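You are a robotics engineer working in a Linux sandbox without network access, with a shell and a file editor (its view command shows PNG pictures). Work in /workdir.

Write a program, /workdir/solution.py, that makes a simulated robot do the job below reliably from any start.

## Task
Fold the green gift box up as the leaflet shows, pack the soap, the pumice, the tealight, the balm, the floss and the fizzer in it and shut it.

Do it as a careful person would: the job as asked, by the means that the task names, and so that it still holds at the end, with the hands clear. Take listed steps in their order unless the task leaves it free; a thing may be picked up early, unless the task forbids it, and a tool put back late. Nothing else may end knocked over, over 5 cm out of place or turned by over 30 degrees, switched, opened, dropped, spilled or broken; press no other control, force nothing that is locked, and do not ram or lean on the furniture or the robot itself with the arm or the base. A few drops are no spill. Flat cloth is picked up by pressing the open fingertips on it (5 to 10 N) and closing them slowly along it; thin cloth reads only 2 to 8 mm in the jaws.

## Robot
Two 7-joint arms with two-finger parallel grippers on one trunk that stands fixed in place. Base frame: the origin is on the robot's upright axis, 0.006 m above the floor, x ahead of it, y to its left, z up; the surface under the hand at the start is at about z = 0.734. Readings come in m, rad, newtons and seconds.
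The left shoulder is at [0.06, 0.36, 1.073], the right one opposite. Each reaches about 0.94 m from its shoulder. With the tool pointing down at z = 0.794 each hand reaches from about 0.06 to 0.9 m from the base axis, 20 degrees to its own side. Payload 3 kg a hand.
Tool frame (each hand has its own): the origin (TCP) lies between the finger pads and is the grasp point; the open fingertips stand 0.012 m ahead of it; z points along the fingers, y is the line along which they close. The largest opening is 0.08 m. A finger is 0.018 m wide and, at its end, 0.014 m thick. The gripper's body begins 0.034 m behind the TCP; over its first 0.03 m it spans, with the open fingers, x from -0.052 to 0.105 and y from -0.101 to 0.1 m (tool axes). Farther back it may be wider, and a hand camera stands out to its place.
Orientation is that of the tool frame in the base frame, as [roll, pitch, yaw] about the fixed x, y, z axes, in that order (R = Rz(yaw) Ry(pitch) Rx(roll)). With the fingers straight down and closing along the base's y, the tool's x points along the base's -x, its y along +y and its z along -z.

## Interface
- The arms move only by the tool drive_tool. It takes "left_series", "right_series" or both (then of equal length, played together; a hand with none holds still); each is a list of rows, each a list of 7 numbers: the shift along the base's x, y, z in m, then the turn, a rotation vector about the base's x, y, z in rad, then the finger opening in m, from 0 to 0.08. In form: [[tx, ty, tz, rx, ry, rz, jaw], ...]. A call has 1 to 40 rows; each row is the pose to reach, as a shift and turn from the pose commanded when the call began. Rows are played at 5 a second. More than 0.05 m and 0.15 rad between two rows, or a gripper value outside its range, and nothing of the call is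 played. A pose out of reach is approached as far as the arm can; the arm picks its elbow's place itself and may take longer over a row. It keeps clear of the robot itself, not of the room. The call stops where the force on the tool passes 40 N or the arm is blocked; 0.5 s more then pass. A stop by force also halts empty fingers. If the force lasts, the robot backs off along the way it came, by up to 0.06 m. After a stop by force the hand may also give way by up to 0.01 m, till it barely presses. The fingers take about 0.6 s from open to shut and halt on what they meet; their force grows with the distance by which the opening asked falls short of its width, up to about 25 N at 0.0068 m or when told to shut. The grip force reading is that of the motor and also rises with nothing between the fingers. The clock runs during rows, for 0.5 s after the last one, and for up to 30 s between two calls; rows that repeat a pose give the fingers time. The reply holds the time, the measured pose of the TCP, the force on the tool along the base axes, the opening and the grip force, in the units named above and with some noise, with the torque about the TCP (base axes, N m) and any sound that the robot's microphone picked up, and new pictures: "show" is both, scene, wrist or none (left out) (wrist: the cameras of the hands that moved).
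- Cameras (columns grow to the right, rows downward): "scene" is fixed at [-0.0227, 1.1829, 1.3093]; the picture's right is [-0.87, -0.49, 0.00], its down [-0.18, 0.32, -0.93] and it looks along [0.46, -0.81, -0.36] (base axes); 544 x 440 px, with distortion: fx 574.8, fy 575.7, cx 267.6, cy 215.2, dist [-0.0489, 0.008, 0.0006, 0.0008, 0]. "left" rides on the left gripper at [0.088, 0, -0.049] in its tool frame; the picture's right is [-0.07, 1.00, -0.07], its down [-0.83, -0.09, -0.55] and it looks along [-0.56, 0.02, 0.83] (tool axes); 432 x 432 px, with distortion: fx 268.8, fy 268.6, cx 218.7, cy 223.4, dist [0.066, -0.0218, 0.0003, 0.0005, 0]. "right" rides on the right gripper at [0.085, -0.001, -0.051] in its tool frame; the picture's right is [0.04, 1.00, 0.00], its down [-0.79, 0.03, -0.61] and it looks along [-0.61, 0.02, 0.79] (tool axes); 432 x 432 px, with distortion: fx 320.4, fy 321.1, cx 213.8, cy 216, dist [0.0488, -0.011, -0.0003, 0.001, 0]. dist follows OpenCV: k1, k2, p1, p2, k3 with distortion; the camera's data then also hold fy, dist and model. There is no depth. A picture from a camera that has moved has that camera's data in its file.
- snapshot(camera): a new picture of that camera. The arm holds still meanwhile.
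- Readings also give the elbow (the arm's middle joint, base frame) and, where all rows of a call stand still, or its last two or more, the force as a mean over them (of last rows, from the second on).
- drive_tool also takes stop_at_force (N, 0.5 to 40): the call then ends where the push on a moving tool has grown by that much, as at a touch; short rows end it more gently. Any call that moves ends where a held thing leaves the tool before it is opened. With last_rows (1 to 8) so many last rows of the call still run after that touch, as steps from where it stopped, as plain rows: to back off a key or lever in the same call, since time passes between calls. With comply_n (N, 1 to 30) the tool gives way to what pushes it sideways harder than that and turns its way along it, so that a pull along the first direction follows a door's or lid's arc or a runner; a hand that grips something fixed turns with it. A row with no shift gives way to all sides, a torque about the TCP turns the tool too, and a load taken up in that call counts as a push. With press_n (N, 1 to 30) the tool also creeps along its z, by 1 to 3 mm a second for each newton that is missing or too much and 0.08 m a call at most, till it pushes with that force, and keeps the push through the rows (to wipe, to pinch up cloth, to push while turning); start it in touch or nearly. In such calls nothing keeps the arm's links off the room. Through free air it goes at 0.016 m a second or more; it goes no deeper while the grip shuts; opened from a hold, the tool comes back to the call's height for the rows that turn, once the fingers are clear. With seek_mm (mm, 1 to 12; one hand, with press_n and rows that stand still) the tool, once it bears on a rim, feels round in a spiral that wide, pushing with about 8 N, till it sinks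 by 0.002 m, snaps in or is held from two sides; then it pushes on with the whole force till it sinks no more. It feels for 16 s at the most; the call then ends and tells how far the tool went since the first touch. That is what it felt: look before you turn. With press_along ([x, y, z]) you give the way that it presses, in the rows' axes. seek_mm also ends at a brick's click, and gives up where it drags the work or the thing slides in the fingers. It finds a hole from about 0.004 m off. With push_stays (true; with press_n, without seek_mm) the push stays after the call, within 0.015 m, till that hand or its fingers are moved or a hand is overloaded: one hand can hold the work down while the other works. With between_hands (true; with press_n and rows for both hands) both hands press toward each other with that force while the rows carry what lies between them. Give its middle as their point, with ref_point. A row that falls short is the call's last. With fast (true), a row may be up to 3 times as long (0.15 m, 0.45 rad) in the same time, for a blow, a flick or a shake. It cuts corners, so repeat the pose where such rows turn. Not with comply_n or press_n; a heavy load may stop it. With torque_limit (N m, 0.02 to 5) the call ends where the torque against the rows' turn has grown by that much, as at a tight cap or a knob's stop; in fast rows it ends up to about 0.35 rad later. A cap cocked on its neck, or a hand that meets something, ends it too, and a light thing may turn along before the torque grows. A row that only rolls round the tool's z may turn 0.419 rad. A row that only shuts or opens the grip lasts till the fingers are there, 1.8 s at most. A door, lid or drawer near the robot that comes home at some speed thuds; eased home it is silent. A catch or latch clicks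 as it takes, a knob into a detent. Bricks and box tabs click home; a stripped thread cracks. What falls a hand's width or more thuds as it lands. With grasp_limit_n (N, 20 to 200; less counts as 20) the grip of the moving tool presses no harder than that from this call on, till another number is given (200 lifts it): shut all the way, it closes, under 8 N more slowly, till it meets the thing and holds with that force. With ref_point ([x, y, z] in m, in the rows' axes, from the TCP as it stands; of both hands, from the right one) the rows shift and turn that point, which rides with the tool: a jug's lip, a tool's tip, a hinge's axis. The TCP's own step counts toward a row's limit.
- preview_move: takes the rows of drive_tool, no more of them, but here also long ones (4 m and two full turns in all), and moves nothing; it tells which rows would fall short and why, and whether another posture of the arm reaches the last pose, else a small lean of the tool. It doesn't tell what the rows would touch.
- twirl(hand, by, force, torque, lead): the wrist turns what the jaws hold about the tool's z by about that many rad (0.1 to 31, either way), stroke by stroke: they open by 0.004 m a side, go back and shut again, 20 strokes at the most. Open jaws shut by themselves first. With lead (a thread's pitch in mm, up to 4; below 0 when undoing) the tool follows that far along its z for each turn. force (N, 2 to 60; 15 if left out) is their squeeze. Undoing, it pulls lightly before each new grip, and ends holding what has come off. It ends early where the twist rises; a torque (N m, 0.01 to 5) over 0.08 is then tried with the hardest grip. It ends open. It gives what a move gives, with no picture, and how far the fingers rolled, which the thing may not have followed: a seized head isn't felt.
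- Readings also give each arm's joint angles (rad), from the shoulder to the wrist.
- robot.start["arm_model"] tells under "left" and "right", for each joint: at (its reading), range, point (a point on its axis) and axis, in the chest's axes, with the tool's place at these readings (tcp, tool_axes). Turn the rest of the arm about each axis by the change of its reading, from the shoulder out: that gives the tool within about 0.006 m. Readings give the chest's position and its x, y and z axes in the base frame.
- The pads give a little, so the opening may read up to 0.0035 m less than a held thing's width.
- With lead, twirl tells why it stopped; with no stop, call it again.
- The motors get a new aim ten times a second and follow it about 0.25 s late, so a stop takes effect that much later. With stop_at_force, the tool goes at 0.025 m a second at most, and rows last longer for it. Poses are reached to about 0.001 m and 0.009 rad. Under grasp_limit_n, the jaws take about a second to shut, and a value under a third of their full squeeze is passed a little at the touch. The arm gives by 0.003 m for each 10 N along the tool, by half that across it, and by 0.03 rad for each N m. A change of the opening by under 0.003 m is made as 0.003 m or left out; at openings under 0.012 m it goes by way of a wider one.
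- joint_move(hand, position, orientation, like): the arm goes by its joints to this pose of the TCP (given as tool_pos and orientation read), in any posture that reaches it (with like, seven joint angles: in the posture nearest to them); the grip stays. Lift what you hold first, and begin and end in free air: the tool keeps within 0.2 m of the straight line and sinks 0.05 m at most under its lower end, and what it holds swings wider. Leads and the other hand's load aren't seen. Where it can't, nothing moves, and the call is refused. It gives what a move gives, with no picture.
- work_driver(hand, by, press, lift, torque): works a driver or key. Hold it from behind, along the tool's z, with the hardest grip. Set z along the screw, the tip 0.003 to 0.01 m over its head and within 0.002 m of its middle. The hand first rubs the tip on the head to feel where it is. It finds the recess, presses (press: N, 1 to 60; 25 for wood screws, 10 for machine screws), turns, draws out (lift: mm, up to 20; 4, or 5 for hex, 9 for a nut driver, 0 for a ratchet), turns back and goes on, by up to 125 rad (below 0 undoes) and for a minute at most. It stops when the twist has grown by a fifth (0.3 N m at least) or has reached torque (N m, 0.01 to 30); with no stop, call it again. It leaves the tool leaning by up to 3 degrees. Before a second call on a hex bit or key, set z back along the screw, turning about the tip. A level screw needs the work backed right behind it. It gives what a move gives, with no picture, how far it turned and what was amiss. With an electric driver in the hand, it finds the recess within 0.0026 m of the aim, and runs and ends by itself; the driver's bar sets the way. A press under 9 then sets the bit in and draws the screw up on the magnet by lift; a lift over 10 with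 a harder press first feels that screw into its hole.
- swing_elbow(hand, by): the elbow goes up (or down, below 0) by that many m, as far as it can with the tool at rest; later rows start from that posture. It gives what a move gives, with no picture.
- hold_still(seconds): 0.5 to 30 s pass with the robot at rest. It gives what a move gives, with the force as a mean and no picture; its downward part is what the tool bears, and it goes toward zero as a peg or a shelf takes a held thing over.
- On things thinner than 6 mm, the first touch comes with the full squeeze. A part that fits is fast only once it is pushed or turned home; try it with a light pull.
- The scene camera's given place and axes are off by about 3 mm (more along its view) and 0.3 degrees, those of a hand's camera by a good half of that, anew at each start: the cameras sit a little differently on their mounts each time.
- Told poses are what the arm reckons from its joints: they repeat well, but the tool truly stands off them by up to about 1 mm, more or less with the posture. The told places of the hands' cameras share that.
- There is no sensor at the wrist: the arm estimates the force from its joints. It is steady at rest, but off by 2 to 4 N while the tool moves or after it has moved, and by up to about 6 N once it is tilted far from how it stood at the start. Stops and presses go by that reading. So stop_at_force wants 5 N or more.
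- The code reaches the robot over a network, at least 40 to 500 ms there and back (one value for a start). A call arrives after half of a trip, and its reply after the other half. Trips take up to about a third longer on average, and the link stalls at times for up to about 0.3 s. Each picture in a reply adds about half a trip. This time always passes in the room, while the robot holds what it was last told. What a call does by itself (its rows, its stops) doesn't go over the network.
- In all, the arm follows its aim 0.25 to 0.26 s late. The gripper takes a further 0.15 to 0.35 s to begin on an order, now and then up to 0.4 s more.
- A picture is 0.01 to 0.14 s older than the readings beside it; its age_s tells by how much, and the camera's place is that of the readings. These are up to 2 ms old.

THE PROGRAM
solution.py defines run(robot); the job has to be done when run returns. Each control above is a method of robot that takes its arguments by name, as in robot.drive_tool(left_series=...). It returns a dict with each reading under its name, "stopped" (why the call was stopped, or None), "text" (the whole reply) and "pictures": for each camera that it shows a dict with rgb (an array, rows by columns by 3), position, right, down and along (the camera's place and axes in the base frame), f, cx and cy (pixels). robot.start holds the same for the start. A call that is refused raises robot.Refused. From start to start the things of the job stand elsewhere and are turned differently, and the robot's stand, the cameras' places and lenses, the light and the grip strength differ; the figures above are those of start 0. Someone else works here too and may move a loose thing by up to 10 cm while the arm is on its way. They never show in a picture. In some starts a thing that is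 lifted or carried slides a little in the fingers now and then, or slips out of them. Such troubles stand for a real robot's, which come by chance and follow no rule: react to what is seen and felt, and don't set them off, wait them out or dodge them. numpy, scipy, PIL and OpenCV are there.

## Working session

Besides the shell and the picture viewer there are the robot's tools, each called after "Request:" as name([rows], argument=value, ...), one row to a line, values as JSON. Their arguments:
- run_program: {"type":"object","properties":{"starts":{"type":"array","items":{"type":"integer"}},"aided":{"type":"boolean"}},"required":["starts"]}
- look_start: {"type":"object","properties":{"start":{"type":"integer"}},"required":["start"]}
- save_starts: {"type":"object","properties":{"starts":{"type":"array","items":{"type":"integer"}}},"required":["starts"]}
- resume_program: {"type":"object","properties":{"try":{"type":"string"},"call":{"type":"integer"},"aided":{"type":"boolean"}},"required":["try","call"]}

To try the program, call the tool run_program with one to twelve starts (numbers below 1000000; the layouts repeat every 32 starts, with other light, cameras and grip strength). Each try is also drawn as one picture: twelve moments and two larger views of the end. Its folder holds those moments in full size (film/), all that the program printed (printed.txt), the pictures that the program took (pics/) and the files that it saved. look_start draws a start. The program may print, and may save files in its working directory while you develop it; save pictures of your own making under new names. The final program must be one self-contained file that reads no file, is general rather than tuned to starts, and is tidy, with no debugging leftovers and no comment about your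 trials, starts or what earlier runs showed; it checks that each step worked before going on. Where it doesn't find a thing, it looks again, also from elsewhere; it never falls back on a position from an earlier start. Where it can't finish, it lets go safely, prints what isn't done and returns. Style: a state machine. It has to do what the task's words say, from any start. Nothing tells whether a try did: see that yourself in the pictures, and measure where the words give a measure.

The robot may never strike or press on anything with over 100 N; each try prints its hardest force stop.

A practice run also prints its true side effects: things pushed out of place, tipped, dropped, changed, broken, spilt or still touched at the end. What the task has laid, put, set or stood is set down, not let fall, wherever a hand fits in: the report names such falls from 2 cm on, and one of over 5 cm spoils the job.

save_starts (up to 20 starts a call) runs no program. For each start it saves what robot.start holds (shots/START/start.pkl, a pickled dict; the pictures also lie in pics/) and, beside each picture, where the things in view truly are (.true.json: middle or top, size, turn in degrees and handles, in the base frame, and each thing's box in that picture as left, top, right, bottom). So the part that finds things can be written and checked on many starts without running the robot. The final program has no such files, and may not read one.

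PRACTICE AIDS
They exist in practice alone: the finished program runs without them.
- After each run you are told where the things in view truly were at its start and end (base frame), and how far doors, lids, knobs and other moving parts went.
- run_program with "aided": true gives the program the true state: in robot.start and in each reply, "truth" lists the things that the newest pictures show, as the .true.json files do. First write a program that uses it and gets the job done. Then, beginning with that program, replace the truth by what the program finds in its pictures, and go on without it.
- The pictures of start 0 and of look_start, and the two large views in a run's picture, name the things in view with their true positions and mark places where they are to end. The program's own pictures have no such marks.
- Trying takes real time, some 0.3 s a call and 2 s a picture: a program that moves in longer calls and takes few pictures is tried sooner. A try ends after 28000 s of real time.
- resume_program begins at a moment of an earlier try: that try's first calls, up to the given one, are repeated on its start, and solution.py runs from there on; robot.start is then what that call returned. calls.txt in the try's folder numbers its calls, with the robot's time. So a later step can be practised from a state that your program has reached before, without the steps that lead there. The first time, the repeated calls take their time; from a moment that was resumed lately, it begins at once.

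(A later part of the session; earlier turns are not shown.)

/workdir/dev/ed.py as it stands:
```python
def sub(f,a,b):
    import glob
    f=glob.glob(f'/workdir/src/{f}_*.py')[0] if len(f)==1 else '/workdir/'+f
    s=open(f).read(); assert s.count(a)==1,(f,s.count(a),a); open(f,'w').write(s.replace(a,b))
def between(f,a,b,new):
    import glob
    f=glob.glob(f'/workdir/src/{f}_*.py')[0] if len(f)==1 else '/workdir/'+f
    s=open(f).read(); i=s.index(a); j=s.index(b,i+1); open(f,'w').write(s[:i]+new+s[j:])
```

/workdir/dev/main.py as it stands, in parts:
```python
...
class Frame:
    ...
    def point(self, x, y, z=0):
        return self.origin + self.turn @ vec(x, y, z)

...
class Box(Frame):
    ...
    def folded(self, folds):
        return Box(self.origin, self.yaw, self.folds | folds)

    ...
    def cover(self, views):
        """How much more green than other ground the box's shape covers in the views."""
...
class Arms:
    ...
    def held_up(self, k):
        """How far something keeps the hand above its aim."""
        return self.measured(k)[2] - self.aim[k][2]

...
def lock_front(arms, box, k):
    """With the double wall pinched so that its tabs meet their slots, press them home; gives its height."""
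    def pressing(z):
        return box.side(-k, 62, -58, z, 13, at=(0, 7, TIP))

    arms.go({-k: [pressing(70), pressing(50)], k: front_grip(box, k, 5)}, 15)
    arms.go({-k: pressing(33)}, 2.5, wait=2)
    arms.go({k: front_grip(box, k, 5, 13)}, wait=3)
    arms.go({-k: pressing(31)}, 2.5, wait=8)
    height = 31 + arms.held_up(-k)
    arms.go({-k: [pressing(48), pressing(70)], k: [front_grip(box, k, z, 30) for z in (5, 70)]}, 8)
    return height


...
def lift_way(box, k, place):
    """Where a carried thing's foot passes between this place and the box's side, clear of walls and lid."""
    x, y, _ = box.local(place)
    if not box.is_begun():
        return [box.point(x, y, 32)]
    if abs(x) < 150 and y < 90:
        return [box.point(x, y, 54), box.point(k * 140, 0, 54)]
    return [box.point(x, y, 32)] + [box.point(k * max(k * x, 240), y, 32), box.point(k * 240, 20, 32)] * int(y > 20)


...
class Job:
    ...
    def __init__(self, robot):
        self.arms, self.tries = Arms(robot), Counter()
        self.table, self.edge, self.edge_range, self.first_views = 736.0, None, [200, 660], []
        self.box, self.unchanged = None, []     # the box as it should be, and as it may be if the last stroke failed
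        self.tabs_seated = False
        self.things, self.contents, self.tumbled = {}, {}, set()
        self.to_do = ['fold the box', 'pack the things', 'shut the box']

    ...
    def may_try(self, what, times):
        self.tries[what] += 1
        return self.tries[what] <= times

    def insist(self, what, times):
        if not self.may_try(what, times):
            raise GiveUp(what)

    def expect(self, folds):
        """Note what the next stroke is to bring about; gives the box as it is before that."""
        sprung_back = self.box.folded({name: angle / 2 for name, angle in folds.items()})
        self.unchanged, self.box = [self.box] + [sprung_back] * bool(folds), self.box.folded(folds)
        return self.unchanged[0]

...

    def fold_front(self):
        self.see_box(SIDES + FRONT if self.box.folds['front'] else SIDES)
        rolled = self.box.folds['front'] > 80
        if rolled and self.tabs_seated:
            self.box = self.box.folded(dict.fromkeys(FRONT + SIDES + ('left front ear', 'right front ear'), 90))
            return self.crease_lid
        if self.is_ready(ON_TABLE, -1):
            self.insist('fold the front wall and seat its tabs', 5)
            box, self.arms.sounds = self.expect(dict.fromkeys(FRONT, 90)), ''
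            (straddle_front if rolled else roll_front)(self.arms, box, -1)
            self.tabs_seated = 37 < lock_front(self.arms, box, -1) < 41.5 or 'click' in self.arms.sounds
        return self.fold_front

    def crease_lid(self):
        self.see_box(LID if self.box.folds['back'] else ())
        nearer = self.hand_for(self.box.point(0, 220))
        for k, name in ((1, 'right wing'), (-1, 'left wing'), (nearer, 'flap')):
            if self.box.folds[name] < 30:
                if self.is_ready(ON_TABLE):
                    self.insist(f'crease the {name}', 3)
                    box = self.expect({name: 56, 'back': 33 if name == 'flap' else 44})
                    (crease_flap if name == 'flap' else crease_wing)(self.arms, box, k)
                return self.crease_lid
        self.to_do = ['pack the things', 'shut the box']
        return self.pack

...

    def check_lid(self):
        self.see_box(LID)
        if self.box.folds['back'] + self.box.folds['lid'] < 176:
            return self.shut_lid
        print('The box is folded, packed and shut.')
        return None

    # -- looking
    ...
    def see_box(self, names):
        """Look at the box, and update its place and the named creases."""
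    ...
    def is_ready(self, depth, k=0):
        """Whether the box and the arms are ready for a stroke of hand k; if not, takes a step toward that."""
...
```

```bash
cd /workdir/dev && python - <<'E'
from ed import *
sub('f',"[box.point(x, y, 54), box.point(k * 140, 0, 54)]","[box.point(x, y, 48), box.point(k * 140, 0, 48)]")
sub('e',"press them home; gives its height.","press them home.")
sub('e',"    height = 31 + arms.held_up(-k)\n","")
sub('e',"for z in (5, 70)]}, 8)\n    return height\n","for z in (5, 70)]}, 8)\n")
between('g',"    def fold_front","    def crease_lid",'''    def fold_front(self):
        self.see_box(SIDES + FRONT if self.box.folds['front'] else SIDES)
        step, rolled = 'fold the front wall and seat its tabs', self.box.folds['front'] > 80
        if rolled and ('click' in self.arms.sounds or not self.may_try('press the tabs again', 2)):
            self.box = self.box.folded(dict.fromkeys(FRONT + SIDES + ('left front ear', 'right front ear'), 90))
            return self.crease_lid
        if self.is_ready(ON_TABLE, -1):
            self.insist(step, 6)
            box, self.arms.sounds = self.expect(dict.fromkeys(FRONT, 90)), ''
            (straddle_front if rolled else roll_front)(self.arms, box, -1)
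            lock_front(self.arms, box, -1)
        return self.fold_front

''')
sub('g',"        self.tabs_seated = False\n","")
between('g',"    def check_lid","        print('The box",'''    def check_lid(self):
        views = self.see_box(LID)
        shut = self.box.folded(dict.fromkeys(LID, 90))
        if (self.box.folds['back'] + self.box.folds['lid'] < 176
                or any(shut.folded({name: 10}).cover(views) > shut.cover(views) for name in LID[2:])):
            return self.shut_lid
''')
E
cd ..; dev/use "stop_on_trouble=5"
```

```text
(no output)
```

Request:
run_program(starts=[35,37,40,62,47,50,61,33], aided=true)

```text
start 35: the program ran to its end; ended at 845 s after 406 calls; force stops 2, the hardest at 40 N; side effects: none; picture: runs/063_start35/film.png
truly, at the start (base frame, m): green gift box middle [0.565, -0.283, 0.735], turned -59.0 degrees; soap middle [0.558, 0.149, 0.743], turned -38.0 degrees; green gift box inside top [0.566, -0.282, 0.736], turned -59.0 degrees; pumice middle [0.611, -0.499, 0.743], turned 141.0 degrees; tealight middle [0.808, 0.041, 0.741], turned -122.0 degrees; balm middle [0.662, -0.003, 0.743], turned -149.0 degrees; floss middle [0.464, -0.456, 0.741], turned -175.0 degrees; fizzer middle [0.534, -0.483, 0.743], turned 73.0 degrees; green gift box left lid wing middle [0.652, -0.112, 0.735], turned to 0.0 degrees (shut 90.0, open 0.0); green gift box inner wall middle [0.456, -0.35, 0.735], turned to 0.0 degrees (shut 90.0, open 0.0); green gift box right front ear middle [0.551, -0.421, 0.735], turned to 0.0 degrees (shut 90.0, open 0.0); green gift box wall top middle [0.475, -0.338, 0.735], turned to -0.0 degrees (shut 90.0, open 0.0); green gift box front wall middle [0.494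, -0.327, 0.735], turned to -0.0 degrees (shut 90.0, open 0.0); green gift box left back ear middle [0.578, -0.146, 0.735], turned to 0.0 degrees (shut 90.0, open 0.0); green gift box right side middle [0.623, -0.378, 0.735], turned to 0.0 degrees (shut 90.0, open 0.0); green gift box lid flap middle [0.765, -0.161, 0.735], turned to 0.0 degrees (shut 90.0, open 0.0)
truly, at the end (base frame, m): green gift box middle [0.554, -0.009, 0.735], turned -93.0 degrees; green gift box inside top [0.556, -0.009, 0.736], turned -93.0 degrees; green gift box right lid wing middle [0.555, -0.096, 0.759], turned to 86.8 degrees (shut 90.0, open 0.0); green gift box left lid wing middle [0.563, 0.079, 0.759], turned to 87.4 degrees (shut 90.0, open 0.0); green gift box right side middle [0.55, -0.1, 0.754], turned to 89.0 degrees (shut 90.0, open 0.0); green gift box left side middle [0.558, 0.082, 0.754], turned to 91.3 degrees (shut 90.0, open 0.0); green gift box lid middle [0.561, -0.009, 0.773], turned to 93.5 degrees (shut 90.0, open 0.0); green gift box back wall middle [0.619, -0.011, 0.754], turned to 86.6 degrees (shut 90.0, open 0.0); green gift box wall top middle [0.493, -0.006, 0.773], turned to 91.2 degrees (shut 90.0, open 0.0); green gift box lid flap middle [0.502, -0.006, 0.758], turned to 85.5 degrees (shut 90.0, open 0.0); green gift box inner wall middle [0.497, -0.006, 0.754], turned to 87.9 degrees (shut 90.0, open 0.0); green gift box front wall middle [0.49, -0.006, 0.754], turned to 89.2 degrees (shut 90.0, open 0.0); leaflet middle [1.0, -0.252, 0.866], turned -97.0 degrees
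truly, parts that move: green gift box left lid wing turns from 90 (shut) to 0 (open) degrees: 0 at the start, -0.1 to 103.7 on the way, 87.4 at the end; green gift box inner wall turns from 90 (shut) to 0 (open) degrees: 0 at the start, 0 to 109.6 on the way, 87.9 at the end; green gift box right front ear turns from 90 (shut) to 0 (open) degrees: 0 at the start, -61.8 to 159.9 on the way, 89.5 at the end; green gift box wall top turns from 90 (shut) to 0 (open) degrees: -0 at the start, -0 to 98.5 on the way, 91.2 at the end; green gift box front wall turns from 90 (shut) to 0 (open) degrees: -0 at the start, -0 to 91.7 on the way, 89.2 at the end; green gift box left back ear turns from 90 (shut) to 0 (open) degrees: 0 at the start, -59.8 to 160.6 on the way, 89.3 at the end; green gift box right side turns from 90 (shut) to 0 (open) degrees: 0 at the start, 0 to 155.2 on the way, 89 at the end; green gift box lid flap turns from 90 (shut) to 0 (open) degrees: 0 at the start, -16 to 108 on the way, 85.5 at the end

start 37: the program ran to its end; ended at 791 s after 376 calls; force stops 0; side effects: none; picture: runs/063_start37/film.png
truly, at the start (base frame, m): green gift box middle [0.622, -0.068, 0.739], turned -78.0 degrees; soap middle [0.692, -0.247, 0.746], turned 173.0 degrees; green gift box inside top [0.624, -0.068, 0.741], turned -78.0 degrees; pumice middle [0.862, -0.164, 0.747], turned 115.0 degrees; tealight middle [0.762, 0.386, 0.746], turned 106.0 degrees; balm middle [0.839, -0.248, 0.747], turned 28.0 degrees; floss middle [0.671, 0.264, 0.747], turned 128.0 degrees; fizzer middle [0.791, 0.193, 0.748], turned -176.0 degrees; green gift box right front ear middle [0.563, -0.194, 0.739], turned to 0.0 degrees (shut 90.0,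 open 0.0); green gift box inner wall middle [0.497, -0.096, 0.739], turned to -0.0 degrees (shut 90.0, open 0.0); green gift box wall top middle [0.519, -0.091, 0.739], turned to -0.0 degrees (shut 90.0, open 0.0); green gift box front wall middle [0.541, -0.086, 0.739], turned to -0.0 degrees (shut 90.0, open 0.0); green gift box right side middle [0.646, -0.176, 0.739], turned to 0.0 degrees (shut 90.0, open 0.0); green gift box left front ear middle [0.516, 0.022, 0.739], turned to 0.0 degrees (shut 90.0, open 0.0); green gift box left back ear middle [0.679, 0.057, 0.739], turned to 0.0 degrees (shut 90.0, open 0.0); green gift box left side middle [0.598, 0.04, 0.739], turned to 0.0 degrees (shut 90.0, open 0.0)
truly, at the end (base frame, m): green gift box inside top [0.583, 0.002, 0.741], turned -85.0 degrees; green gift box right lid wing middle [0.593, -0.085, 0.765], turned to 86.8 degrees (shut 90.0, open 0.0); green gift box left lid wing middle [0.579, 0.089, 0.765], turned to 87.3 degrees (shut 90.0, open 0.0); green gift box right side middle [0.589, -0.09, 0.759], turned to 89.0 degrees (shut 90.0, open 0.0); green gift box left side middle [0.574, 0.093, 0.759], turned to 90.9 degrees (shut 90.0, open 0.0); green gift box lid middle [0.589, 0.002, 0.778], turned to 92.6 degrees (shut 90.0, open 0.0); green gift box back wall middle [0.647, 0.007, 0.759], turned to 86.5 degrees (shut 90.0, open 0.0); green gift box wall top middle [0.521, -0.003, 0.777], turned to 91.3 degrees (shut 90.0, open 0.0); green gift box lid flap middle [0.529, -0.002, 0.765], turned to 86.3 degrees (shut 90.0, open 0.0); green gift box inner wall middle [0.525, -0.003, 0.759], turned to 87.7 degrees (shut 90.0, open 0.0); green gift box front wall middle [0.517, -0.003, 0.759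], turned to 89.2 degrees (shut 90.0, open 0.0)
truly, parts that move: green gift box right front ear turns from 90 (shut) to 0 (open) degrees: 0 at the start, -58.2 to 158.4 on the way, 89.5 at the end; green gift box inner wall turns from 90 (shut) to 0 (open) degrees: -0 at the start, -0 to 109.2 on the way, 87.7 at the end; green gift box wall top turns from 90 (shut) to 0 (open) degrees: -0 at the start, -0 to 98.3 on the way, 91.3 at the end; green gift box front wall turns from 90 (shut) to 0 (open) degrees: -0 at the start, -0.1 to 91.4 on the way, 89.2 at the end; green gift box right side turns from 90 (shut) to 0 (open) degrees: 0 at the start, 0 to 154.1 on the way, 89 at the end; green gift box left front ear turns from 90 (shut) to 0 (open) degrees: 0 at the start, -64 to 157.9 on the way, 89.5 at the end; green gift box left back ear turns from 90 (shut) to 0 (open) degrees: 0 at the start, -64 to 154.9 on the way, 89.3 at the end; green gift box left side turns from 90 (shut) to 0 (open) degrees: 0 at the start, 0 to 155.9 on the way, 90.9 at the end

start 40: the program ran to its end; ended at 744 s after 372 calls; force stops 0; side effects: none; picture: runs/063_start40/film.png
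truly, at the start (base frame, m): green gift box middle [0.599, -0.145, 0.742], turned -67.0 degrees; soap middle [0.765, -0.337, 0.751], turned 108.0 degrees; green gift box inside top [0.601, -0.145, 0.744], turned -67.0 degrees; pumice middle [0.682, -0.324, 0.75], turned 88.0 degrees; tealight middle [0.842, 0.001, 0.749], turned -4.0 degrees; balm middle [0.623, 0.154, 0.75], turned 162.0 degrees; floss middle [0.533, -0.41, 0.749], turned -66.0 degrees; fizzer middle [0.544, 0.057, 0.751], turned 165.0 degrees; green gift box left side middle [0.556, -0.043, 0.742], turned to 0.0 degrees (shut 90.0, open 0.0); green gift box left front ear middle [0.479, -0.076, 0.742], turned to 0.0 degrees (shut 90.0, open 0.0); green gift box left back ear middle [0.632, -0.011, 0.742], turned to 0.0 degrees (shut 90.0, open 0.0); green gift box front wall middle [0.523, -0.178, 0.742], turned to -0.0 degrees (shut 90.0, open 0.0); green gift box wall top middle [0.502, -0.186, 0.742], turned to -0.0 degrees (shut 90.0, open 0.0); green gift box left lid wing middle [0.711, 0.012, 0.742], turned to 0.0 degrees (shut 90.0, open 0.0); green gift box right front ear middle [0.565, -0.28, 0.742], turned to 0.0 degrees (shut 90.0, open 0.0); green gift box inner wall middle [0.482, -0.195, 0.742], turned to 0.0 degrees (shut 90.0, open 0.0)
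truly, at the end (base frame, m): green gift box middle [0.57, -0.008, 0.742], turned -93.0 degrees; soap middle [0.547, -0.003, 0.754], turned -4.0 degrees; green gift box inside top [0.571, -0.008, 0.744], turned -93.0 degrees; pumice middle [0.559, 0.043, 0.753], turned 59.0 degrees; tealight middle [0.843, 0.001, 0.749], turned -3.0 degrees; balm middle [0.654, 0.259, 0.75], turned 162.0 degrees; floss middle [0.533, -0.41, 0.749], turned -66.0 degrees; fizzer middle [0.564, 0.268, 0.751], turned 165.0 degrees; leaflet middle [1.055, -0.024, 0.873], turned -98.0 degrees; green gift box right lid wing middle [0.705, -0.111, 0.807], turned to 53.7 degrees (shut 90.0, open 0.0); green gift box lid flap middle [0.763, -0.019, 0.844], turned to 57.0 degrees (shut 90.0, open 0.0); green gift box lid middle [0.714, -0.016, 0.796], turned to -0.6 degrees (shut 90.0, open 0.0); green gift box right back ear middle [0.628, -0.082, 0.762], turned to 85.5 degrees (shut 90.0, open 0.0); green gift box left lid wing middle [0.715, 0.079, 0.807], turned to 56.2 degrees (shut 90.0, open 0.0); green gift box back wall middle [0.649, -0.012, 0.753], turned to 34.3 degrees (shut 90.0, open 0.0); green gift box left side middle [0.575, 0.083, 0.761], turned to 91.9 degrees (shut 90.0, open 0.0)
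truly, parts that move: green gift box left side turns from 90 (shut) to 0 (open) degrees: 0 at the start, 0 to 156.4 on the way, 91.9 at the end; green gift box left front ear turns from 90 (shut) to 0 (open) degrees: 0 at the start, -65.8 to 163.3 on the way, 89.5 at the end; green gift box left back ear turns from 90 (shut) to 0 (open) degrees: 0 at the start, -65.8 to 155.4 on the way, 87.2 at the end; green gift box front wall turns from 90 (shut) to 0 (open) degrees: -0 at the start, -0 to 91.6 on the way, 89.2 at the end; green gift box wall top turns from 90 (shut) to 0 (open) degrees: -0 at the start, -0 to 98.5 on the way, 82.9 at the end; green gift box left lid wing turns from 90 (shut) to 0 (open) degrees: 0 at the start, -0.1 to 102.9 on the way, 56.2 at the end; green gift box right front ear turns from 90 (shut) to 0 (open) degrees: 0 at the start, -65.1 to 158.1 on the way, 89.5 at the end; green gift box inner wall turns from 90 (shut) to 0 (open) degrees: 0 at the start, 0 to 109.6 on the way, 95.9 at the end

start 62: the program ran to its end; ended at 776 s after 383 calls; force stops 1, the hardest at 59 N; side effects: none; picture: runs/063_start62/film.png
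truly, at the start (base frame, m): green gift box middle [0.666, 0.097, 0.745], turned -173.0 degrees; soap middle [0.71, 0.418, 0.753], turned 74.0 degrees; green gift box inside top [0.666, 0.095, 0.747], turned -173.0 degrees; pumice middle [0.636, 0.398, 0.754], turned 129.0 degrees; tealight middle [0.558, 0.283, 0.752], turned 169.0 degrees; balm middle [0.847, -0.201, 0.753], turned 175.0 degrees; floss middle [0.592, -0.197, 0.753], turned 11.0 degrees; fizzer middle [0.847, 0.031, 0.752], turned 46.0 degrees; green gift box right lid wing middle [0.585, -0.078, 0.745], turned to 0.0 degrees (shut 90.0, open 0.0); green gift box right back ear middle [0.566, 0.002, 0.745], turned to 0.0 degrees (shut 90.0, open 0.0); green gift box lid flap middle [0.694, -0.137, 0.745], turned to 0.0 degrees (shut 90.0, open 0.0); green gift box lid middle [0.685, -0.064, 0.745], turned to -0.0 degrees (shut 90.0, open 0.0); green gift box back wall middle [0.676, 0.014, 0.745], turned to -0.0 degrees (shut 90.0, open 0.0); green gift box right front ear middle [0.547, 0.167, 0.745], turned to 0.0 degrees (shut 90.0, open 0.0); green gift box inner wall middle [0.651, 0.223, 0.745], turned to 0.0 degrees (shut 90.0, open 0.0); green gift box right side middle [0.556, 0.084, 0.745], turned to 0.0 degrees (shut 90.0, open 0.0)
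truly, at the end (base frame, m): green gift box middle [0.585, 0.006, 0.745], turned -84.0 degrees; green gift box inside top [0.586, 0.006, 0.747], turned -84.0 degrees; green gift box right lid wing middle [0.599, -0.081, 0.77], turned to 86.7 degrees (shut 90.0, open 0.0); green gift box left lid wing middle [0.579, 0.093, 0.77], turned to 87.6 degrees (shut 90.0, open 0.0); green gift box right side middle [0.595, -0.086, 0.764], turned to 88.9 degrees (shut 90.0, open 0.0); green gift box left side middle [0.575, 0.096, 0.764], turned to 91.5 degrees (shut 90.0, open 0.0); green gift box lid middle [0.592, 0.007, 0.784], turned to 92.5 degrees (shut 90.0, open 0.0); green gift box back wall middle [0.65, 0.013, 0.764], turned to 86.5 degrees (shut 90.0, open 0.0); green gift box wall top middle [0.524, -0.001, 0.783], turned to 90.5 degrees (shut 90.0, open 0.0); green gift box lid flap middle [0.532, 0.0, 0.77], turned to 86.4 degrees (shut 90.0, open 0.0); green gift box inner wall middle [0.528, -0.001, 0.764], turned to 88.5 degrees (shut 90.0, open 0.0); green gift box front wall middle [0.521, -0.001, 0.764], turned to 89.2 degrees (shut 90.0, open 0.0)
truly, parts that move: green gift box right lid wing turns from 90 (shut) to 0 (open) degrees: 0 at the start, 0 to 103.7 on the way, 86.7 at the end; green gift box right back ear turns from 90 (shut) to 0 (open) degrees: 0 at the start, -62.3 to 154.5 on the way, 89.2 at the end; green gift box lid flap turns from 90 (shut) to 0 (open) degrees: 0 at the start, -10.8 to 103.9 on the way, 86.4 at the end; green gift box lid turns from 90 (shut) to 0 (open) degrees: -0 at the start, -0.7 to 92.5 on the way, 92.5 at the end; green gift box back wall turns from 90 (shut) to 0 (open) degrees: -0 at the start, -0.1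 to 90.6 on the way, 86.5 at the end; green gift box right front ear turns from 90 (shut) to 0 (open) degrees: 0 at the start, -62.3 to 161 on the way, 89.4 at the end; green gift box inner wall turns from 90 (shut) to 0 (open) degrees: 0 at the start, 0 to 110.1 on the way, 88.5 at the end; green gift box right side turns from 90 (shut) to 0 (open) degrees: 0 at the start, 0 to 155.3 on the way, 88.9 at the end

start 47: the program ran to its end; ended at 917 s after 443 calls; force stops 1, the hardest at 40 N; side effects: none; picture: runs/063_start47/film.png
truly, at the start (base frame, m): green gift box middle [0.484, -0.066, 0.735], turned -77.0 degrees; soap middle [0.469, -0.408, 0.743], turned -76.0 degrees; green gift box inside top [0.486, -0.066, 0.737], turned -77.0 degrees; pumice middle [0.609, 0.369, 0.743], turned -143.0 degrees; tealight middle [0.402, 0.122, 0.741], turned -146.0 degrees; balm middle [0.445, 0.201, 0.742], turned -64.0 degrees; floss middle [0.54, -0.289, 0.743], turned 108.0 degrees; fizzer middle [0.587, 0.159, 0.743], turned 88.0 degrees; green gift box left back ear middle [0.539, 0.06, 0.735], turned to 0.0 degrees (shut 90.0, open 0.0); green gift box left lid wing middle [0.62, 0.07, 0.735], turned to 0.0 degrees (shut 90.0, open 0.0); green gift box right side middle [0.51, -0.174, 0.735], turned to 0.0 degrees (shut 90.0, open 0.0); green gift box right front ear middle [0.428, -0.193, 0.735], turned to 0.0 degrees (shut 90.0, open 0.0); green gift box left side middle [0.458, 0.042, 0.735], turned to 0.0 degrees (shut 90.0, open 0.0); green gift box right back ear middle [0.59, -0.154, 0.735], turned to 0.0 degrees (shut 90.0, open 0.0); green gift box front wall middle [0.403, -0.085, 0.735], turned to -0.0 degrees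 (shut 90.0, open 0.0); green gift box wall top middle [0.381, -0.091, 0.735], turned to -0.0 degrees (shut 90.0, open 0.0)
truly, at the end (base frame, m): green gift box inside top [0.466, -0.024, 0.737], turned -91.0 degrees; green gift box right lid wing middle [0.467, -0.112, 0.76], turned to 86.7 degrees (shut 90.0, open 0.0); green gift box left lid wing middle [0.471, 0.063, 0.76], turned to 87.5 degrees (shut 90.0, open 0.0); green gift box right side middle [0.462, -0.116, 0.754], turned to 89.0 degrees (shut 90.0, open 0.0); green gift box left side middle [0.467, 0.067, 0.754], turned to 91.3 degrees (shut 90.0, open 0.0); green gift box lid middle [0.472, -0.025, 0.774], turned to 92.6 degrees (shut 90.0, open 0.0); green gift box back wall middle [0.53, -0.026, 0.754], turned to 86.5 degrees (shut 90.0, open 0.0); green gift box wall top middle [0.403, -0.023, 0.773], turned to 91.0 degrees (shut 90.0, open 0.0); green gift box lid flap middle [0.412, -0.023, 0.76], turned to 86.3 degrees (shut 90.0, open 0.0); green gift box inner wall middle [0.407, -0.023, 0.754], turned to 87.9 degrees (shut 90.0, open 0.0); green gift box front wall middle [0.4, -0.023, 0.754], turned to 89.2 degrees (shut 90.0, open 0.0)
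truly, parts that move: green gift box left back ear turns from 90 (shut) to 0 (open) degrees: 0 at the start, -64.2 to 155.8 on the way, 89.3 at the end; green gift box left lid wing turns from 90 (shut) to 0 (open) degrees: 0 at the start, -0.1 to 103.8 on the way, 87.5 at the end; green gift box right side turns from 90 (shut) to 0 (open) degrees: 0 at the start, 0 to 156.9 on the way, 89 at the end; green gift box right front ear turns from 90 (shut) to 0 (open) degrees: 0 at the start, -67.5 to 159.7 on the way, 89.5 at the end; green gift box left side turns from 90 (shut) to 0 (open) degrees: 0 at the start, 0 to 155.9 on the way, 91.3 at the end; green gift box right back ear turns from 90 (shut) to 0 (open) degrees: 0 at the start, -67.5 to 154.9 on the way, 89.2 at the end; green gift box front wall turns from 90 (shut) to 0 (open) degrees: -0 at the start, -0.1 to 91.6 on the way, 89.2 at the end; green gift box wall top turns from 90 (shut) to 0 (open) degrees: -0 at the start, -0 to 98.7 on the way, 91 at the end

start 50: the program ran to its end; ended at 763 s after 380 calls; force stops 0; side effects: none; picture: runs/063_start50/film.png
truly, at the start (base frame, m): green gift box middle [0.494, 0.023, 0.732], turned -120.0 degrees; soap middle [0.722, -0.252, 0.74], turned 49.0 degrees; green gift box inside top [0.496, 0.022, 0.733], turned -120.0 degrees; pumice middle [0.559, -0.266, 0.74], turned -148.0 degrees; tealight middle [0.726, 0.241, 0.738], turned 28.0 degrees; balm middle [0.44, -0.244, 0.739], turned -57.0 degrees; floss middle [0.564, 0.167, 0.739], turned -88.0 degrees; fizzer middle [0.505, 0.252, 0.739], turned -119.0 degrees; green gift box left side middle [0.549, 0.119, 0.732], turned to 0.0 degrees (shut 90.0, open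 0.0); green gift box left front ear middle [0.475, 0.161, 0.732], turned to 0.0 degrees (shut 90.0, open 0.0); green gift box left back ear middle [0.62, 0.078, 0.732], turned to 0.0 degrees (shut 90.0, open 0.0); green gift box right lid wing middle [0.587, -0.146, 0.732], turned to 0.0 degrees (shut 90.0, open 0.0); green gift box right back ear middle [0.512, -0.114, 0.732], turned to 0.0 degrees (shut 90.0, open 0.0); green gift box left lid wing middle [0.687, 0.03, 0.732], turned to 0.0 degrees (shut 90.0, open 0.0); green gift box front wall middle [0.422, 0.064, 0.732], turned to -0.0 degrees (shut 90.0, open 0.0); green gift box back wall middle [0.567, -0.018, 0.732], turned to -0.0 degrees (shut 90.0, open 0.0)
truly, at the end (base frame, m): green gift box inside top [0.482, -0.008, 0.733], turned -91.0 degrees; green gift box right lid wing middle [0.484, -0.096, 0.757], turned to 86.8 degrees (shut 90.0, open 0.0); green gift box left lid wing middle [0.486, 0.079, 0.757], turned to 87.4 degrees (shut 90.0, open 0.0); green gift box right back ear middle [0.541, -0.079, 0.751], turned to 89.2 degrees (shut 90.0, open 0.0); green gift box right side middle [0.48, -0.1, 0.751], turned to 89.1 degrees (shut 90.0, open 0.0); green gift box left side middle [0.482, 0.083, 0.751], turned to 91.1 degrees (shut 90.0, open 0.0); green gift box lid middle [0.488, -0.008, 0.771], turned to 92.6 degrees (shut 90.0, open 0.0); green gift box back wall middle [0.546, -0.009, 0.751], turned to 86.5 degrees (shut 90.0, open 0.0); green gift box wall top middle [0.42, -0.007, 0.77], turned to 91.8 degrees (shut 90.0, open 0.0); green gift box lid flap middle [0.428, -0.008, 0.757], turned to 86.3 degrees (shut 90.0, open 0.0); green gift box inner wall middle [0.423, -0.008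, 0.751], turned to 87.1 degrees (shut 90.0, open 0.0); green gift box front wall middle [0.416, -0.007, 0.751], turned to 89.2 degrees (shut 90.0, open 0.0); leaflet middle [0.944, 0.008, 0.863], turned -72.0 degrees
truly, parts that move: green gift box left side turns from 90 (shut) to 0 (open) degrees: 0 at the start, 0 to 155.8 on the way, 91.1 at the end; green gift box left front ear turns from 90 (shut) to 0 (open) degrees: 0 at the start, -64 to 160.1 on the way, 89.5 at the end; green gift box left back ear turns from 90 (shut) to 0 (open) degrees: 0 at the start, -64 to 156.6 on the way, 89.3 at the end; green gift box right lid wing turns from 90 (shut) to 0 (open) degrees: 0 at the start, -0.1 to 102.7 on the way, 86.8 at the end; green gift box right back ear turns from 90 (shut) to 0 (open) degrees: 0 at the start, -66.8 to 156.5 on the way, 89.2 at the end; green gift box left lid wing turns from 90 (shut) to 0 (open) degrees: 0 at the start, -0.2 to 103.4 on the way, 87.4 at the end; green gift box front wall turns from 90 (shut) to 0 (open) degrees: -0 at the start, -0 to 91.5 on the way, 89.2 at the end; green gift box back wall turns from 90 (shut) to 0 (open) degrees: -0 at the start, -0.1 to 90.7 on the way, 86.5 at the end

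start 61: the program ran to its end; ended at 798 s after 388 calls; force stops 0; side effects: none; picture: runs/063_start61/film.png
truly, at the start (base frame, m): green gift box middle [0.605, -0.091, 0.738], turned 114.0 degrees; soap middle [0.612, 0.267, 0.746], turned 111.0 degrees; green gift box inside top [0.603, -0.091, 0.739], turned 114.0 degrees; pumice middle [0.531, -0.42, 0.746], turned -69.0 degrees; tealight middle [0.518, 0.198, 0.744], turned 171.0 degrees; balm middle [0.683, -0.262, 0.745], turned 56.0 degrees; floss middle [0.505, 0.394, 0.745], turned 152.0 degrees; fizzer middle [0.54, -0.267, 0.746], turned -155.0 degrees; green gift box left lid wing middle [0.496, -0.249, 0.738], turned to 0.0 degrees (shut 90.0, open 0.0); green gift box left back ear middle [0.574, -0.225, 0.738], turned to 0.0 degrees (shut 90.0, open 0.0); green gift box lid middle [0.457, -0.155, 0.738], turned to 0.0 degrees (shut 90.0, open 0.0); green gift box lid flap middle [0.39, -0.185, 0.738], turned to 0.0 degrees (shut 90.0, open 0.0); green gift box back wall middle [0.529, -0.124, 0.738], turned to -0.0 degrees (shut 90.0, open 0.0); green gift box left side middle [0.649, -0.192, 0.738], turned to 0.0 degrees (shut 90.0, open 0.0); green gift box right lid wing middle [0.414, -0.064, 0.738], turned to 0.0 degrees (shut 90.0, open 0.0); green gift box right back ear middle [0.485, -0.023, 0.738], turned to 0.0 degrees (shut 90.0, open 0.0)
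truly, at the end (base frame, m): green gift box middle [0.476, -0.014, 0.738], turned -96.0 degrees; green gift box inside top [0.478, -0.015, 0.739], turned -96.0 degrees; green gift box right lid wing middle [0.471, -0.102, 0.762], turned to 86.9 degrees (shut 90.0, open 0.0); green gift box left lid wing middle [0.49, 0.072, 0.762], turned to 87.3 degrees (shut 90.0, open 0.0); green gift box right side middle [0.466, -0.106, 0.757], turned to 89.3 degrees (shut 90.0, open 0.0); green gift box left side middle [0.486, 0.076, 0.757], turned to 90.8 degrees (shut 90.0, open 0.0); green gift box lid middle [0.483, -0.015, 0.776], turned to 92.8 degrees (shut 90.0, open 0.0); green gift box back wall middle [0.541, -0.022, 0.757], turned to 86.5 degrees (shut 90.0, open 0.0); green gift box wall top middle [0.416, -0.008, 0.776], turned to 93.1 degrees (shut 90.0, open 0.0); green gift box lid flap middle [0.424, -0.009, 0.762], turned to 85.9 degrees (shut 90.0, open 0.0); green gift box inner wall middle [0.419, -0.008, 0.757], turned to 86.1 degrees (shut 90.0, open 0.0); green gift box front wall middle [0.412, -0.007, 0.757], turned to 89.2 degrees (shut 90.0, open 0.0); leaflet middle [0.956, -0.003, 0.869], turned -92.0 degrees
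truly, parts that move: green gift box left lid wing turns from 90 (shut) to 0 (open) degrees: 0 at the start, -0.4 to 103.3 on the way, 87.3 at the end; green gift box left back ear turns from 90 (shut) to 0 (open) degrees: 0 at the start, -64.5 to 154.4 on the way, 89.3 at the end; green gift box lid turns from 90 (shut) to 0 (open) degrees: 0 at the start, -0.8 to 92.8 on the way, 92.8 at the end; green gift box lid flap turns from 90 (shut) to 0 (open) degrees: 0 at the start, -9.3 to 103.7 on the way, 85.9 at the end; green gift box back wall turns from 90 (shut) to 0 (open) degrees: -0 at the start, -0.1 to 90.7 on the way, 86.5 at the end; green gift box left side turns from 90 (shut) to 0 (open) degrees: 0 at the start, -0.1 to 156 on the way, 90.8 at the end; green gift box right lid wing turns from 90 (shut) to 0 (open) degrees: 0 at the start, -0.3 to 103.4 on the way, 86.9 at the end; green gift box right back ear turns from 90 (shut) to 0 (open) degrees: 0 at the start, -64.5 to 154.4 on the way, 89.2 at the end

start 33: the program ran to its end; ended at 584 s after 278 calls; force stops 0; side effects: none; picture: runs/063_start33/film.png
truly, at the start (base frame, m): green gift box middle [0.574, -0.001, 0.743], turned -83.0 degrees; soap middle [0.67, 0.163, 0.751], turned -133.0 degrees; green gift box inside top [0.576, 0.0, 0.744], turned -83.0 degrees; pumice middle [0.626, -0.322, 0.751], turned 113.0 degrees; tealight middle [0.621, -0.195, 0.749], turned 68.0 degrees; balm middle [0.742, -0.274, 0.75], turned 90.0 degrees; floss middle [0.504, 0.227, 0.749], turned 124.0 degrees; fizzer middle [0.616, 0.24, 0.751], turned 102.0 degrees; green gift box right front ear middle [0.505, -0.121, 0.743], turned to 0.0 degrees (shut 90.0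, open 0.0); green gift box right side middle [0.588, -0.11, 0.743], turned to 0.0 degrees (shut 90.0, open 0.0); green gift box left side middle [0.561, 0.109, 0.743], turned to 0.0 degrees (shut 90.0, open 0.0); green gift box left front ear middle [0.477, 0.098, 0.743], turned to 0.0 degrees (shut 90.0, open 0.0); green gift box left back ear middle [0.642, 0.119, 0.743], turned to 0.0 degrees (shut 90.0, open 0.0); green gift box right back ear middle [0.67, -0.1, 0.743], turned to 0.0 degrees (shut 90.0, open 0.0); green gift box left lid wing middle [0.724, 0.12, 0.743], turned to 0.0 degrees (shut 90.0, open 0.0); green gift box front wall middle [0.492, -0.011, 0.743], turned to -0.0 degrees (shut 90.0, open 0.0)
truly, at the end (base frame, m): green gift box middle [0.582, 0.012, 0.743], turned -83.0 degrees; soap middle [0.718, 0.298, 0.751], turned -133.0 degrees; green gift box inside top [0.584, 0.013, 0.744], turned -83.0 degrees; pumice middle [0.626, -0.322, 0.751], turned 113.0 degrees; tealight middle [0.719, -0.372, 0.749], turned 68.0 degrees; balm middle [0.742, -0.274, 0.75], turned 90.0 degrees; floss middle [0.518, 0.283, 0.749], turned 124.0 degrees; fizzer middle [0.622, 0.293, 0.751], turned 102.0 degrees; green gift box left lid wing middle [0.713, 0.123, 0.803], turned to 55.9 degrees (shut 90.0, open 0.0); green gift box right lid wing middle [0.735, -0.066, 0.802], turned to 52.4 degrees (shut 90.0, open 0.0); green gift box left back ear middle [0.636, 0.088, 0.761], turned to 86.3 degrees (shut 90.0, open 0.0); green gift box right back ear middle [0.652, -0.05, 0.762], turned to 85.9 degrees (shut 90.0, open 0.0); green gift box right side middle [0.592, -0.079, 0.762], turned to 88.6 degrees (shut 90.0, open 0.0); green gift box left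 side middle [0.571, 0.103, 0.762], turned to 91.8 degrees (shut 90.0, open 0.0); green gift box lid flap middle [0.777, 0.035, 0.841], turned to 52.9 degrees (shut 90.0, open 0.0); green gift box lid middle [0.728, 0.029, 0.792], turned to 11.2 degrees (shut 90.0, open 0.0)
truly, parts that move: green gift box right front ear turns from 90 (shut) to 0 (open) degrees: 0 at the start, -57.9 to 165.5 on the way, 89.5 at the end; green gift box right side turns from 90 (shut) to 0 (open) degrees: 0 at the start, 0 to 154 on the way, 88.6 at the end; green gift box left side turns from 90 (shut) to 0 (open) degrees: 0 at the start, 0 to 157.1 on the way, 91.8 at the end; green gift box left front ear turns from 90 (shut) to 0 (open) degrees: 0 at the start, -68.1 to 157.3 on the way, 89.5 at the end; green gift box left back ear turns from 90 (shut) to 0 (open) degrees: 0 at the start, -68.1 to 154.6 on the way, 86.3 at the end; green gift box right back ear turns from 90 (shut) to 0 (open) degrees: 0 at the start, -57.8 to 154.1 on the way, 85.9 at the end; green gift box left lid wing turns from 90 (shut) to 0 (open) degrees: 0 at the start, 0 to 102.1 on the way, 55.9 at the end; green gift box front wall turns from 90 (shut) to 0 (open) degrees: -0 at the start, -0 to 91.6 on the way, 89.2 at the end
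```

```bash
cd /workdir; dev/s 8
```

```text
== 063_start33
> feel_table 13 t11  table 741.4 [0.741, 0.744] 466.5 -84.4 [0.98, 0.85, 0.85, 0.74, 0.72, 0.65]
 22 [-1 err [-0.  -0.1 -0.2]][1 err [-1.2  0.6  0.2]]31 flos fizz teal soap 77 SLIDE 91 RAISE_-1 103 RAISE_1 114 117 SLIDE 129 FOLD_E1 142 FOLD_E-1 155 SLIDE 167 
   LEFT 182 roll_front
 click ROLL_F-1 LOCK_F-1(F4,29) 190 193 CREASE1 211 CREASE-1 227 CREASE-1 
> crease_lid 240 t514  box sup 0.80 err [ 0.3 -1.8] 0.6 at [  2. 112.] 1 ba 23 li 12/11 fl -34/52 lw 56/56 rw 57/52
 CREASE-1 
> crease_lid 253 t544  box sup 0.80 err [ 0.3 -2.3] 0.8 at [  1. 114.] 1 ba 24 li 12/11 fl -35/53 lw 56/56 rw 57/52
 CREASE-1 
> crease_lid 266 t572  box sup 0.80 err [-0. -2.] -0.1 at [  1. 116.] 1 ba 23 li 12/11 fl -34/53 lw 56/56 rw 57/52
  at 274 lw56 rw52 lbe86 rbe86 rs89 ls92 fl53 li11 [0.582, 0.012, 0.743] -83.0 0
Could not crease the flap. Not done: fold the box, pack the things, shut the box.
end 278 584 cpu 29
== 063_start35
> feel_table 13 t13  table 734.0 [0.733, 0.736] 435.0 -95.8 [0.92, 0.91, 0.90, 0.82, 0.80, 0.70]
 23 [-1 err [-0.4 -0.1  0.3]][1 err [ 0.4  0.5 -0.2]]32 flos 
raise_sides: the thing has left the fingers
  at 51  [0.565, -0.283, 0.735] -59.0 0
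 56 fizz soap balm teal 
raise_sides: the tealight is no longer under the hand
  at 98  [0.565, -0.283, 0.735] -59.0 0
 102 teal 119 SLIDE 134 RAISE_-1 147 RAISE_1 158 161 SLIDE 173 FOLD_E1 186 FOLD_E-1 199 SLIDE 211 ROLL_F-1 click 
fold_front: stopped in row 2 (right hand): F at 40 N
  at 234 lfe90 rfe90 fr89 in94 ls92 to85 rs91 lbe89 [0.541, -0.008, 0.735] -95.0 0
 238 241 CREASE1 259 CREASE-1 275 CREASE1 288 291 soap 307 pumi 322 teal 336 balm 350 flos 364 fizz 378 {pumi 0.97 1.4 0.4  3 w1 r0} 382LOWER_-1(F5,30) TUCK_F-1 PRESS_-1=39.2 
> check_lid 401 t839  box sup 0.83 err [ 1.5 -0.6] 0.6 at [ -3. 121.] 3 ba 86/87 li 94/94 fl 90/86 lw 74/87 rw 38/87
The box is folded, packed and shut.
end 406 845 cpu 42
== 063_start37
> feel_table 13 t12  table 737.9 [0.738, 0.741] 499.5 -86.8 [0.99, 0.96, 0.85, 0.84, 0.76, 0.74]
 22 [-1 err [-0.4 -0.2 -0.2]][1 err [ 0.1  0.1 -0.3]]31 soap fizz pumi 67 SLIDE 81 RAISE_-1 93 RAISE_1 104 107 SLIDE 119 FOLD_E1 132 FOLD_E-1 146 SLIDE 158 
   LEFT 174 roll_front
 ROLL_F-1 click LOCK_F-1(F4,27) 181 184 CREASE1 202 CREASE-1 218 CREASE-1 
> crease_lid 231 t482  box sup 0.84 err [-0.8 -0.8] -0.3 at [-1. 84.] 1 ba 32 li 1/-0 fl -34/57 lw 58/56 rw 58/56
 CREASE-1 244 248 soap 264 pumi 278 teal 292 balm 306 balm 320 flos 336 fizz 
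  slot [-1.  1.] room -0.8
 350 {balm 0.94 -2.4 -4.2  w-4 r7} 353LOWER_1(F26,8) TUCK_F1 PRESS_1=40.7 
> check_lid 372 t786  box sup 0.77 err [-0.8 -0.5] -0.2 at [ 3. 82.] 2 ba 85/86 li 94/93 fl 90 lw 75/87 rw 115/87
The box is folded, packed and shut.
end 376 790 cpu 42
== 063_start40
> feel_table 13 t12  table 741.0 [0.741, 0.744] 462.0 -94.8 [1.00, 0.93, 0.88, 0.86, 0.84, 0.43]
 22 [-1 err [ 0.4  0.  -0.2]][1 err [-0.1  0.2 -0.2]]31 
raise_sides: it found no way there; nothing moved
  at 39  [0.599, -0.145, 0.742] -67.0 0
 43 fizz balm pumi 80 SLIDE 94 RAISE_-1 106 RAISE_1 117 120 SLIDE 132 SLIDE 144 FOLD_E1 157 FOLD_E-1 170 SLIDE 182 
   LEFT 197 roll_front
   LEFT 199 roll_front
 ROLL_F-1 click LOCK_F-1(F3,31) 
> fold_front 206 t416  box sup 0.87 err [0.7 0.8] 0.1 at [ -1. 109.] -0 fr 90 to 52/85 in 52 ls 94/92 rs 92/92
 209 CREASE1 227 CREASE-1 243 CREASE1 
> crease_lid 257 t530  box sup 0.80 err [-0.5 -0.7] 0.5 at [  1. 108.] 1 ba 32 li 1/-0 fl -33/57 lw 56/56 rw 57/54
 CREASE1 
> crease_lid 270 t558  box sup 0.80 err [-0.7 -1.5] 0.8 at [  0. 108.] 2 ba 33 li 1/-1 fl -34/57 lw 56/56 rw 57/54
 CREASE1 283 286 soap 302 pumi 316 teal {teal 0.45 103. -201.5  w1} 
   REACH 325 [right hand out of reach, approached as far as the arm can: row 1 (row 1: the arm is stretched; short by 0.006 m and 0.0 rad)]
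pack: a pose is out of reach
  at 328 rw54 fl57 rbe86 lw56 ba34 ls92 [0.57, -0.008, 0.742] -93.0 0
 332 teal {teal 0.44 103.8 -201.2  w1} 
pack: the tealight is no longer under the hand
  at 343 rw54 fl57 rbe86 lw56 ba34 ls92 [0.57, -0.008, 0.742] -93.0 0
 347 teal {teal 0.43 103.7 -201.6  w1} 
   REACH 354 [right hand out of reach, approached as far as the arm can: row 20 (row 20: the arm is stretched; short by 0.009 m and 0.0 rad)]
pack: a pose is out of reach
  at 357 rw54 fl57 rbe86 lw56 ba34 ls92 [0.57, -0.008, 0.742] -93.0 0
 361 teal {teal 0.43 103.8 -201.2  w1} 
pack: the tealight is no longer under the hand
  at 372 rw54 fl57 rbe86 lw56 ba34 ls92 [0.57, -0.008, 0.742] -93.0 0
end 372 743 cpu 39
== 063_start47
> feel_table 13 t12  table 734.0 [0.734, 0.737] 351.0 -92.8 [0.87, 0.84, 0.79, 0.76, 0.53, 0.48]
> check_cameras 19 t31   REACH 20 [right hand out of reach, approached as far as the arm can: row 6 (row 6: joint 5, 6 at its end (1 is at the shoulder); short by 0.022 m and 0.0 rad)]
 24 [-1 err [ 0.1 -0.3 -0.2]][1 err [ 0.1  0.3 -0.3]]33 teal balm fizz 71 SLIDE 85 RAISE_-1 97 
raise_sides: stopped in row 6 (right hand): F at 40 N
  at 107 ls92 lbe-35 lfe-35 [0.376, -0.022, 0.735] -92.0 0
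 111 SLIDE 126 RAISE_1 137 140 SLIDE 152 SLIDE 164 SLIDE 176 SLIDE 188 SLIDE 201 FOLD_E1 214 SLIDE 226 FOLD_E-1 239 SLIDE 251 
   LEFT 263 roll_front
 ROLL_F-1 click LOCK_F-1(F3,34) 274 277 CREASE1 296 CREASE-1 312 CREASE1 325 328 soap 345 pumi 360 teal 374 balm 388 flos 402 fizz 
  slot [ 0. -0.] room 0.7
 416 {balm 0.92 -3.9 -3.8  w-5 r12} 419LOWER_1(F29,8) TUCK_F1 PRESS_1=40.8 
> check_lid 438 t910  box sup 0.83 err [ 0.8 -0.6] -0.4 at [ 19. 115.] 1 ba 85/86 li 94/93 fl 90/86 lw 74/88 rw 114/87
The box is folded, packed and shut.
end 443 916 cpu 50
== 063_start50
> feel_table 13 t12  table 730.6 [0.73, 0.733] 372.0 -91.2 [0.94, 0.93, 0.90, 0.89, 0.84, 0.49]
 22 [-1 err [-0.1 -0.3  0.2]][1 err [0.  0.3 0.3]]31 balm flos teal 68 SLIDE 82 RAISE_-1 94 RAISE_1 105 108 SLIDE 120 SLIDE 132 FOLD_E1 145 FOLD_E-1 158 SLIDE 170 ROLL_F-1 click LOCK_F-1(F5,27) 192 196 CREASE1 214 CREASE-1 230 CREASE1 243 246 soap 262 pumi 276 teal 291 balm 
pack: the balm is not in the grip as it should be
  at 305 rs89 rbe87 rw56 in95 fr89 to84 ba34 [0.48, -0.002, 0.732] -91.0 0
 309 balm 325 flos 339 fizz 353 356LOWER_1(F32,8) TUCK_F1 PRESS_1=40.5 
> check_lid 375 t757  box sup 0.85 err [-1.1 -1. ] 0.3 at [  7. 108.] 1 ba 85/86 li 93/93 fl 90/86 lw 72/87 rw 114/87
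The box is folded, packed and shut.
end 380 762 cpu 43
== 063_start61
> feel_table 13 t12  table 736.5 [0.736, 0.739] 364.5 -96.0 [0.98, 0.87, 0.84, 0.78, 0.72, 0.59]
> check_cameras 19 t30   REACH 20 [right hand out of reach, approached as far as the arm can: row 2 (row 2: joint 4 at its end (1 is at the shoulder); short by 0.01 m and 0.0 rad)]
 24 [-1 err [-0.2 -0.   0.2]][1 err [-0.3  0.  -0.1]]33 teal fizz balm 69 SLIDE 83 SLIDE 95 RAISE_-1 107 SLIDE 119 RAISE_1 130 133 SLIDE 145 FOLD_E1 158 SLIDE 170 FOLD_E-1 183 SLIDE 195 
   LEFT 211 roll_front
 ROLL_F-1 click LOCK_F-1(F3,27) 218 222 CREASE1 240 CREASE-1 256 CREASE1 269 272 soap 289 pumi 303 teal 317 balm 331 flos 346 fizz 361 364LOWER_1(F31,6) TUCK_F1 PRESS_1=40.4 
> check_lid 383 t792  box sup 0.79 err [-0.4 -0.7] -0.4 at [  3. 112.] -0 ba 90/86 li 89/93 fl 90 lw 72/87 rw 107/87
The box is folded, packed and shut.
end 388 797 cpu 42
== 063_start62
> feel_table 13 t11  table 743.7 [0.744, 0.747] 486.0 -83.6 [1.00, 0.98, 0.97, 0.93, 0.84, 0.59]
 22 [-1 err [-0.3 -0.3 -0.2]][1 err [ 0.2 -0.  -0.1]]31 flos fizz balm 67 SLIDE 81 
 [-1 err [-0.3 -0.3 -0.2]] [1 err [ 0.2 -0.   3.6]]raise_sides: stopped in row 8 (right hand): F at 59 N
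  at 99  [0.496, 0.038, 0.745] -105.0 0
> raise_sides 103 t176  box sup 0.63 err [-1.   0.4] -0.1 at [-38.   6.] -19
 SLIDE 118 RAISE_-1 130 RAISE_1 141 144 SLIDE 156 FOLD_E1 169 FOLD_E-1 182 SLIDE 194 ROLL_F-1 click LOCK_F-1(F4,30) 216 219 CREASE1 237 CREASE-1 253 CREASE-1 266 269 soap 285 pumi 299 teal 314 balm 328 flos 342 fizz 356 359LOWER_1(F30,8) TUCK_F1 PRESS_1=40.9 
> check_lid 378 t770  box sup 0.86 err [-0.4 -1.4] 0.4 at [ 6. 99.] 0 ba 86/86 li 93/92 fl 90 lw 117/88 rw 114/87
The box is folded, packed and shut.
end 383 776 cpu 40
```

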